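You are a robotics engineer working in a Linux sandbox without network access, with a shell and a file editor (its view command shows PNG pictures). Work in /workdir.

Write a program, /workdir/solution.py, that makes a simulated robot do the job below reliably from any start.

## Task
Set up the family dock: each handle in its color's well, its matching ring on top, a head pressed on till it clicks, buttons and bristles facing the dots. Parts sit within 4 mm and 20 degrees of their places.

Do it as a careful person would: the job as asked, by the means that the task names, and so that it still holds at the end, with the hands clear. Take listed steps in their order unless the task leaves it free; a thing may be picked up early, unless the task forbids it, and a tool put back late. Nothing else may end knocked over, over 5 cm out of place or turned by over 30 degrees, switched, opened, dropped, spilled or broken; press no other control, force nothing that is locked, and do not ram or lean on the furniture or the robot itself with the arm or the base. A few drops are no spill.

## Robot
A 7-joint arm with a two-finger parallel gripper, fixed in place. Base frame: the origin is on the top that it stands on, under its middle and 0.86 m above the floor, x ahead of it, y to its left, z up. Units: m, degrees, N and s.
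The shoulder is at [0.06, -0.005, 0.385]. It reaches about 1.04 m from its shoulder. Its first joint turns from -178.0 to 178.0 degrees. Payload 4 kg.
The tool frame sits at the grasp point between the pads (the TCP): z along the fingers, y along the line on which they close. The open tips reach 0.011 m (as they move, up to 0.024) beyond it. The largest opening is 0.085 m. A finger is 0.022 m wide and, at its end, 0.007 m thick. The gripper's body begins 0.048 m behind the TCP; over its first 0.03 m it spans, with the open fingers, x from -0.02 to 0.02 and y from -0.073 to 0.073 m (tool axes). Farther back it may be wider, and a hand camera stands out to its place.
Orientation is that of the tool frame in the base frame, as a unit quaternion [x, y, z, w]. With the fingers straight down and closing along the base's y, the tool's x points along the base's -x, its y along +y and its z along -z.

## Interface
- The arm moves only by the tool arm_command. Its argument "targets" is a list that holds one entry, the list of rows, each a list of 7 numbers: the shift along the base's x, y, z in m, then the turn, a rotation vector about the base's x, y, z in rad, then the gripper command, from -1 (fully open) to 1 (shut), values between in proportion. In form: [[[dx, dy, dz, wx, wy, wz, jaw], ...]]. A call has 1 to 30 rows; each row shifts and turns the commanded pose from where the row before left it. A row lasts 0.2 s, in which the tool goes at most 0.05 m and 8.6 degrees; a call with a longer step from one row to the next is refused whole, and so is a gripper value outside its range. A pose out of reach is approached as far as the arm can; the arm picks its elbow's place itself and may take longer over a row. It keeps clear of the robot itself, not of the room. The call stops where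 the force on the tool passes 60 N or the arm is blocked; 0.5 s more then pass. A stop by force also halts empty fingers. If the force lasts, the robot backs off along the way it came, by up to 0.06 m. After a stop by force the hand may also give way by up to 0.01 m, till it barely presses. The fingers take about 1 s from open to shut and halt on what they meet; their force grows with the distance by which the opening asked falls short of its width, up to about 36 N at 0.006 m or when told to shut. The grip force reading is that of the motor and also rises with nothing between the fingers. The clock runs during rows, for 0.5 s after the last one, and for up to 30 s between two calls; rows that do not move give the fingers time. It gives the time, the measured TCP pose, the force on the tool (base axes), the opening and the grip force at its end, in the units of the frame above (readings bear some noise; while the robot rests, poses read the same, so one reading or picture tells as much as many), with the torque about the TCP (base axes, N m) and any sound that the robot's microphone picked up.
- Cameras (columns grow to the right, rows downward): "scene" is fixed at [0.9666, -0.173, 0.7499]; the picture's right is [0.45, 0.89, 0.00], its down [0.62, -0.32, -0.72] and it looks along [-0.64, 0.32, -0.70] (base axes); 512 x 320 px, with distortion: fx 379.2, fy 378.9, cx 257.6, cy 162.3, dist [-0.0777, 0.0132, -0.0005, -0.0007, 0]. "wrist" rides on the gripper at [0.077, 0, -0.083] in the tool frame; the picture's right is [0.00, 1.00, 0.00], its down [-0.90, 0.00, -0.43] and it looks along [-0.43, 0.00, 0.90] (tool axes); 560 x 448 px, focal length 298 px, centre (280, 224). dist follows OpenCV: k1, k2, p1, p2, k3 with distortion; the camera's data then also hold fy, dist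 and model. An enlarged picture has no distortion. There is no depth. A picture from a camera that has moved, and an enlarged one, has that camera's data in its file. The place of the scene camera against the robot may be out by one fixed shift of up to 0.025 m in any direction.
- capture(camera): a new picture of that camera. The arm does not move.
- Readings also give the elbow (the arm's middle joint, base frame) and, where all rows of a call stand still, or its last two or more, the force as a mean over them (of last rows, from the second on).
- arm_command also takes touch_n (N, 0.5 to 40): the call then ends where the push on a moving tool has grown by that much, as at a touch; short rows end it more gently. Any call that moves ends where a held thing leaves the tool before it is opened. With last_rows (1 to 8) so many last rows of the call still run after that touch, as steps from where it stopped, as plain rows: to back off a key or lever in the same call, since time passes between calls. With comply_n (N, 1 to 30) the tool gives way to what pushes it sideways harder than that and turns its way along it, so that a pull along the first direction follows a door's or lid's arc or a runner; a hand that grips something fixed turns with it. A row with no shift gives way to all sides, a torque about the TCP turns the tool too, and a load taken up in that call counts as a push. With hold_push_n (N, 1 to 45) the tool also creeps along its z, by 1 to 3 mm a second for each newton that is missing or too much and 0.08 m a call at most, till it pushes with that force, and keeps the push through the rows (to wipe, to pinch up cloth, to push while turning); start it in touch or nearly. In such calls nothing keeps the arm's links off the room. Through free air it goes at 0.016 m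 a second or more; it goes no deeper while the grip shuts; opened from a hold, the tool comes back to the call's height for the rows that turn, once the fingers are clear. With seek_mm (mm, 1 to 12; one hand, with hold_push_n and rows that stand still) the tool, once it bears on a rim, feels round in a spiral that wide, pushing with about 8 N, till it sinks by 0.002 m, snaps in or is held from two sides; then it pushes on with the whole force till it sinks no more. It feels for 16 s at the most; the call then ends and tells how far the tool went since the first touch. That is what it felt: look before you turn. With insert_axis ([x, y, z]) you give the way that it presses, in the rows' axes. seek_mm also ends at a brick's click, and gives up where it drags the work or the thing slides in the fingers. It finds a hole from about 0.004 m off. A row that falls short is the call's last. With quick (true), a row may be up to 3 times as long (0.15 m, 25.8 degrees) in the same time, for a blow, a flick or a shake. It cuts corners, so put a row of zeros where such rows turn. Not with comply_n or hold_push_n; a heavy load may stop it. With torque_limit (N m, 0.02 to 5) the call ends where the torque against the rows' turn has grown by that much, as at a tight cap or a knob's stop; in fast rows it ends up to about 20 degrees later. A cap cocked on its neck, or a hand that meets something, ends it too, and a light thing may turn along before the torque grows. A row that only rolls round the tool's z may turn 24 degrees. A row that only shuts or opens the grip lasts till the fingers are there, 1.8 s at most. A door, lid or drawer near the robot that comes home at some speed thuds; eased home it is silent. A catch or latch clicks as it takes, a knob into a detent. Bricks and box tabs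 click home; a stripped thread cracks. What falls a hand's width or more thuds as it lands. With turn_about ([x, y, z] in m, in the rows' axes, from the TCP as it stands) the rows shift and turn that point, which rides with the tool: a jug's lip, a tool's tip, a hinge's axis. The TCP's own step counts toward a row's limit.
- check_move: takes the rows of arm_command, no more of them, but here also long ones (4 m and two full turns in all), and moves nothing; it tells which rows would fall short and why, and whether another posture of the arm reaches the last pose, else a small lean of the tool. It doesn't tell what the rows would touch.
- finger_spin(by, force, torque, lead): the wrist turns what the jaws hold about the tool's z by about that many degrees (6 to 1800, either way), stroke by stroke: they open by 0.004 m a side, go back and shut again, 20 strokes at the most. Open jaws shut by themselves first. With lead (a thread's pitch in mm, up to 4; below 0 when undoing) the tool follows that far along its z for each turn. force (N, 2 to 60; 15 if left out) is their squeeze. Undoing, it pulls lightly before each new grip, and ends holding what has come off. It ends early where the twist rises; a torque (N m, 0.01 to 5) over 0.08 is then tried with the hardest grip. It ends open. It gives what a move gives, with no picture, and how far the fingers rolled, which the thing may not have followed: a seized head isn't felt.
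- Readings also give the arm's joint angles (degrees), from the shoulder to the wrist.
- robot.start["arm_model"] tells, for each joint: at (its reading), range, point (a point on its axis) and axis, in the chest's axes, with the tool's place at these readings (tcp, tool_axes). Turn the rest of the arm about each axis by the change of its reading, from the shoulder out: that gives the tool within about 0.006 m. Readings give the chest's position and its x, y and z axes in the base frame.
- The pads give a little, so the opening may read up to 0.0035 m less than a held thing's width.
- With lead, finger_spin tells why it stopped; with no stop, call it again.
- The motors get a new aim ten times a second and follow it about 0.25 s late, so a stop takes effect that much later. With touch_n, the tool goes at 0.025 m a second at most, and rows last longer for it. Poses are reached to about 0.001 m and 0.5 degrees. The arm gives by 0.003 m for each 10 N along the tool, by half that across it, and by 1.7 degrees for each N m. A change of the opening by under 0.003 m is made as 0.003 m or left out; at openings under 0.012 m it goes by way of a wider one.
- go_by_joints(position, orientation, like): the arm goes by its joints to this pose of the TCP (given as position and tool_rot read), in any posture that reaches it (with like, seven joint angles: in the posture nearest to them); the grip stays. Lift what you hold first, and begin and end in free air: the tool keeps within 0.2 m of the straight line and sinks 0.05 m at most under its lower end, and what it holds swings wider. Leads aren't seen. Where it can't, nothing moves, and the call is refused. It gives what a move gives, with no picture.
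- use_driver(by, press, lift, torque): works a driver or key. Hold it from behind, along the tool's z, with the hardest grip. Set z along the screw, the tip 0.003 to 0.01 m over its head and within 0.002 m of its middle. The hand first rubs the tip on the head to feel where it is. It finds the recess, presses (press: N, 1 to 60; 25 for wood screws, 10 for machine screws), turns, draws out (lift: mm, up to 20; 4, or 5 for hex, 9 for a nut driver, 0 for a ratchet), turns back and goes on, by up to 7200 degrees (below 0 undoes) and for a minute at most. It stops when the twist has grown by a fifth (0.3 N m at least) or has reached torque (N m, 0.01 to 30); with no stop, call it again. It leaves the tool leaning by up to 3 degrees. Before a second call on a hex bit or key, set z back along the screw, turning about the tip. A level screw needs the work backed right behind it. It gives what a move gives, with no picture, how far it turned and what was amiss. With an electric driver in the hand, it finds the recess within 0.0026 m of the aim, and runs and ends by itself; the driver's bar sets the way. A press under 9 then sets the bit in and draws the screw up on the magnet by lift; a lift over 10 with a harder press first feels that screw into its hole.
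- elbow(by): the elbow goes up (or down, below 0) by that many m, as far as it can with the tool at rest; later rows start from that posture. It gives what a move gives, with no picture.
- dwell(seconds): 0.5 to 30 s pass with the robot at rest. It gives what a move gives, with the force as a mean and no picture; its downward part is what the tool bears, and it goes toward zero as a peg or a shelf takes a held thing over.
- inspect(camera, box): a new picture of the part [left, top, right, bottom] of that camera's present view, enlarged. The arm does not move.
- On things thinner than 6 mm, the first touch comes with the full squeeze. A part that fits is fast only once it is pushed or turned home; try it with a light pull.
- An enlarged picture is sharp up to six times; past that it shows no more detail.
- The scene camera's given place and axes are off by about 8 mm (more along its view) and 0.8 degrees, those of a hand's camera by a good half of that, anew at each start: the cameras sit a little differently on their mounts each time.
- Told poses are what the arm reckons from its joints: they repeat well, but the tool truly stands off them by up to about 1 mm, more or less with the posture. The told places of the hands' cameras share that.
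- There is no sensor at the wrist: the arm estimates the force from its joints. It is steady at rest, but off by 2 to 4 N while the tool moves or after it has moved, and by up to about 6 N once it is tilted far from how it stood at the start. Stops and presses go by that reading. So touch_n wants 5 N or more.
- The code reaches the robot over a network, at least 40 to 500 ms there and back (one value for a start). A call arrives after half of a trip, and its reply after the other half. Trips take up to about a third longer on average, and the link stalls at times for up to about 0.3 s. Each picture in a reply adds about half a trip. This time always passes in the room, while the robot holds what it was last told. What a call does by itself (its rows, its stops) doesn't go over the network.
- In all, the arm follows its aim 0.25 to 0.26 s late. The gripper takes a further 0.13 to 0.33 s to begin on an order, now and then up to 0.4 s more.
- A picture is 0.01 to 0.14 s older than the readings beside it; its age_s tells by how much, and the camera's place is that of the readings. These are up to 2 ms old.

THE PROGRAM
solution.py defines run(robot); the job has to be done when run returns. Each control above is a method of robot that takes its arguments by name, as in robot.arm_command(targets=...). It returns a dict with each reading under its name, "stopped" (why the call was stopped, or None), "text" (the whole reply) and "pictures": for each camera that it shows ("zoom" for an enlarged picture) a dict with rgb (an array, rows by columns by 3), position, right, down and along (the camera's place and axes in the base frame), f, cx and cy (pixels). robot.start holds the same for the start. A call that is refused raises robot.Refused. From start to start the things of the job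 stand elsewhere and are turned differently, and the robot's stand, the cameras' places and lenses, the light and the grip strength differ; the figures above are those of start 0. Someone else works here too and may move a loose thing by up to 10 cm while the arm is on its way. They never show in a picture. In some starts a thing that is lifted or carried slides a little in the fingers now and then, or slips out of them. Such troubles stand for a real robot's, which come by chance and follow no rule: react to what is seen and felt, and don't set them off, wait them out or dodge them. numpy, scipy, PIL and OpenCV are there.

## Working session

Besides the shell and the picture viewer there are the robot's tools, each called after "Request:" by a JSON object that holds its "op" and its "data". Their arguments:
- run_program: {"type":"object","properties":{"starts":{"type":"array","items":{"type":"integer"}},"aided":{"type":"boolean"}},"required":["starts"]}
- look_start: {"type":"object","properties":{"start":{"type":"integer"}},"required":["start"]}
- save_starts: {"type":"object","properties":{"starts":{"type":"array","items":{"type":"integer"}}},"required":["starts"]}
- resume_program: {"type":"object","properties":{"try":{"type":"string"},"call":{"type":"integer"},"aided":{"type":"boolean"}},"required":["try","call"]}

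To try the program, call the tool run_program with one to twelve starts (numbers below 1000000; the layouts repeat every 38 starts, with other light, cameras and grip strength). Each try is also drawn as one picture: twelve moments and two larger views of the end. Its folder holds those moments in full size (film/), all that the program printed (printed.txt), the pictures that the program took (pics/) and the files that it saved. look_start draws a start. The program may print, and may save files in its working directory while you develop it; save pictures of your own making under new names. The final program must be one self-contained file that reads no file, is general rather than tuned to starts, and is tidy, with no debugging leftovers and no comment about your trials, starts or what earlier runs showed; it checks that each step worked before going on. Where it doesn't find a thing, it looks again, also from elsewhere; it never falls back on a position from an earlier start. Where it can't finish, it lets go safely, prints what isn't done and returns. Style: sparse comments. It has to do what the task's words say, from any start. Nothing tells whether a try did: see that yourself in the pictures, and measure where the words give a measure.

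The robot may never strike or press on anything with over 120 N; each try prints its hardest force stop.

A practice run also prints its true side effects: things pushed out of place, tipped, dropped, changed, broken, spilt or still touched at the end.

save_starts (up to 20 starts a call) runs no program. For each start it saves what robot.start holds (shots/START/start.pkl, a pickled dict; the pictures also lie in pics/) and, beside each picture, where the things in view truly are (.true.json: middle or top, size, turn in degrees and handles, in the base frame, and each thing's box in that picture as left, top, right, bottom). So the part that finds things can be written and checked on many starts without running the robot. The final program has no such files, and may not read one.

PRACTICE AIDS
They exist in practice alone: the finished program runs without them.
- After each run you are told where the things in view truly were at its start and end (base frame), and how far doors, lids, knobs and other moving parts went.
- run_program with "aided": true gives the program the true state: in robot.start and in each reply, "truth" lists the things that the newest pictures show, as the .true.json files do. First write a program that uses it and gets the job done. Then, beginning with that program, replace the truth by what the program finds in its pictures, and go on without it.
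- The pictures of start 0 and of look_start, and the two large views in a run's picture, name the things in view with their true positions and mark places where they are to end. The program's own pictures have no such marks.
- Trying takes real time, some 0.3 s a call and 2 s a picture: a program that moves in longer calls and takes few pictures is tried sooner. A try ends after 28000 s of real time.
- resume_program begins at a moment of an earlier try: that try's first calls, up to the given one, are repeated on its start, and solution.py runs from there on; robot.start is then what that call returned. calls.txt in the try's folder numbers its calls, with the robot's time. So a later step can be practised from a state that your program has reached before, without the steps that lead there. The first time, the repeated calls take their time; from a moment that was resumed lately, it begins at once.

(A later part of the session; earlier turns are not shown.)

View /workdir/runs/023_start314/film.png

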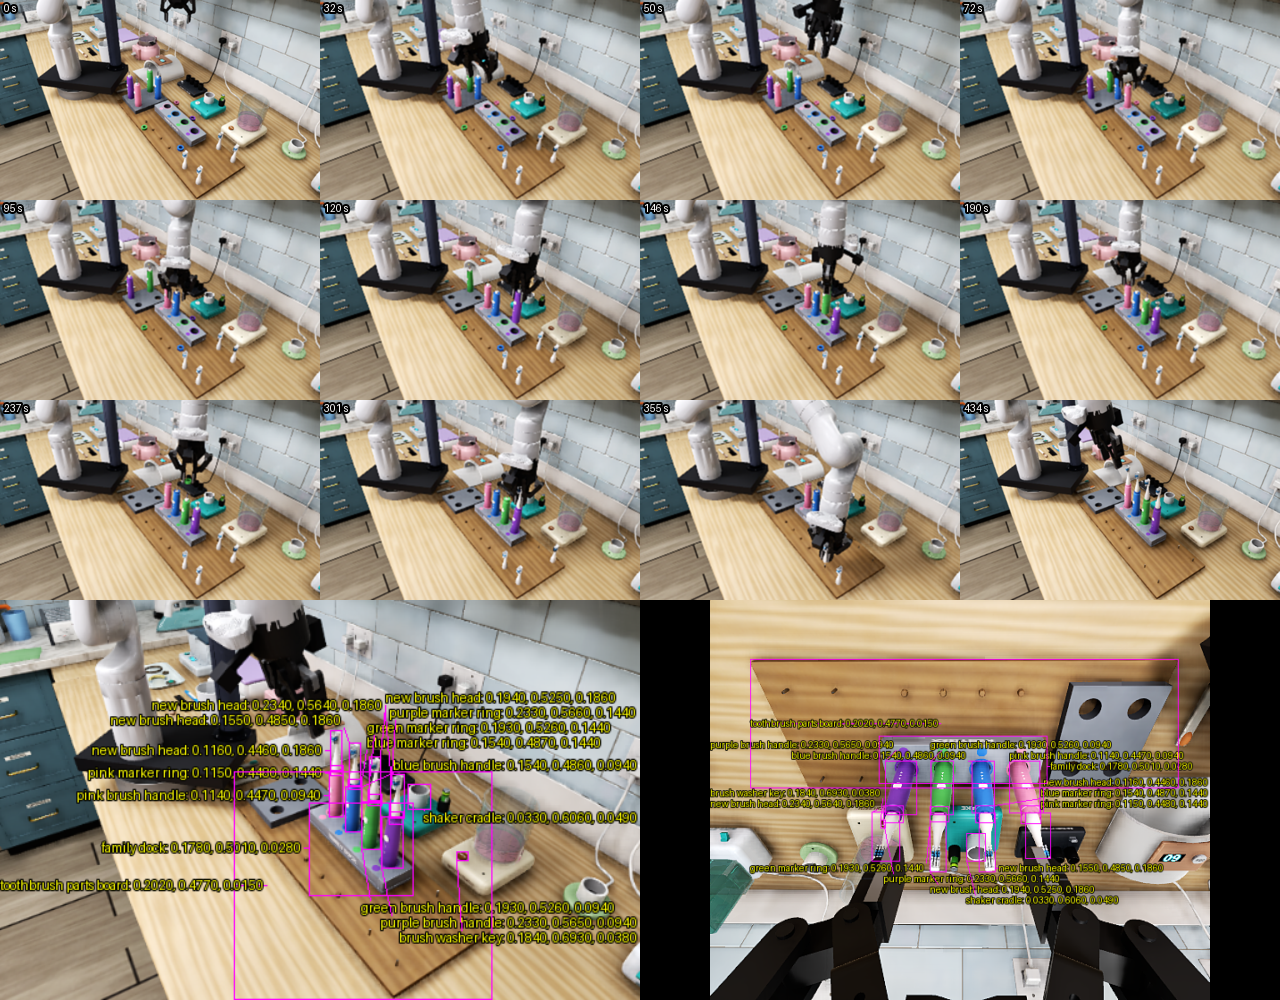

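```bash
cd /workdir && cmp solution.py tmp/solution_023.py && echo identical && python -m py_compile solution.py && wc -l solution.py && grep -nE "open\(|pickle|truth|imwrite|\.save\(|np\.load|json" solution.py; echo "---"; for d in runs/023_start*; do echo "== $d"; tail -n 6 $d/printed.txt; done
```

```text
identical
1674 solution.py
---
== runs/023_start304
Trouble: the arm did not arrive (stopped in row 23: the held thing left the tool; the commanded pose is now the measured one)
The dock is set up.
== runs/023_start305
The dock is set up.
== runs/023_start306
The dock is set up.
== runs/023_start307
The dock is set up.
== runs/023_start308
The dock is set up.
== runs/023_start309
The dock is set up.
== runs/023_start310
Trouble: the purple ring does not sit right in the fingers
Trouble: the arm did not arrive (stopped in row 10: the held thing left the tool; the commanded pose is now the measured one)
The dock is set up.
== runs/023_start311
The dock is set up.
== runs/023_start312
The dock is set up.
== runs/023_start313
The dock is set up.
== runs/023_start314
Trouble: the arm did not arrive (stopped in row 10: the arm was blocked (arm near the robot's body); the commanded pose is now the measured one)
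The dock is set up.
== runs/023_start315
The dock is set up.
```

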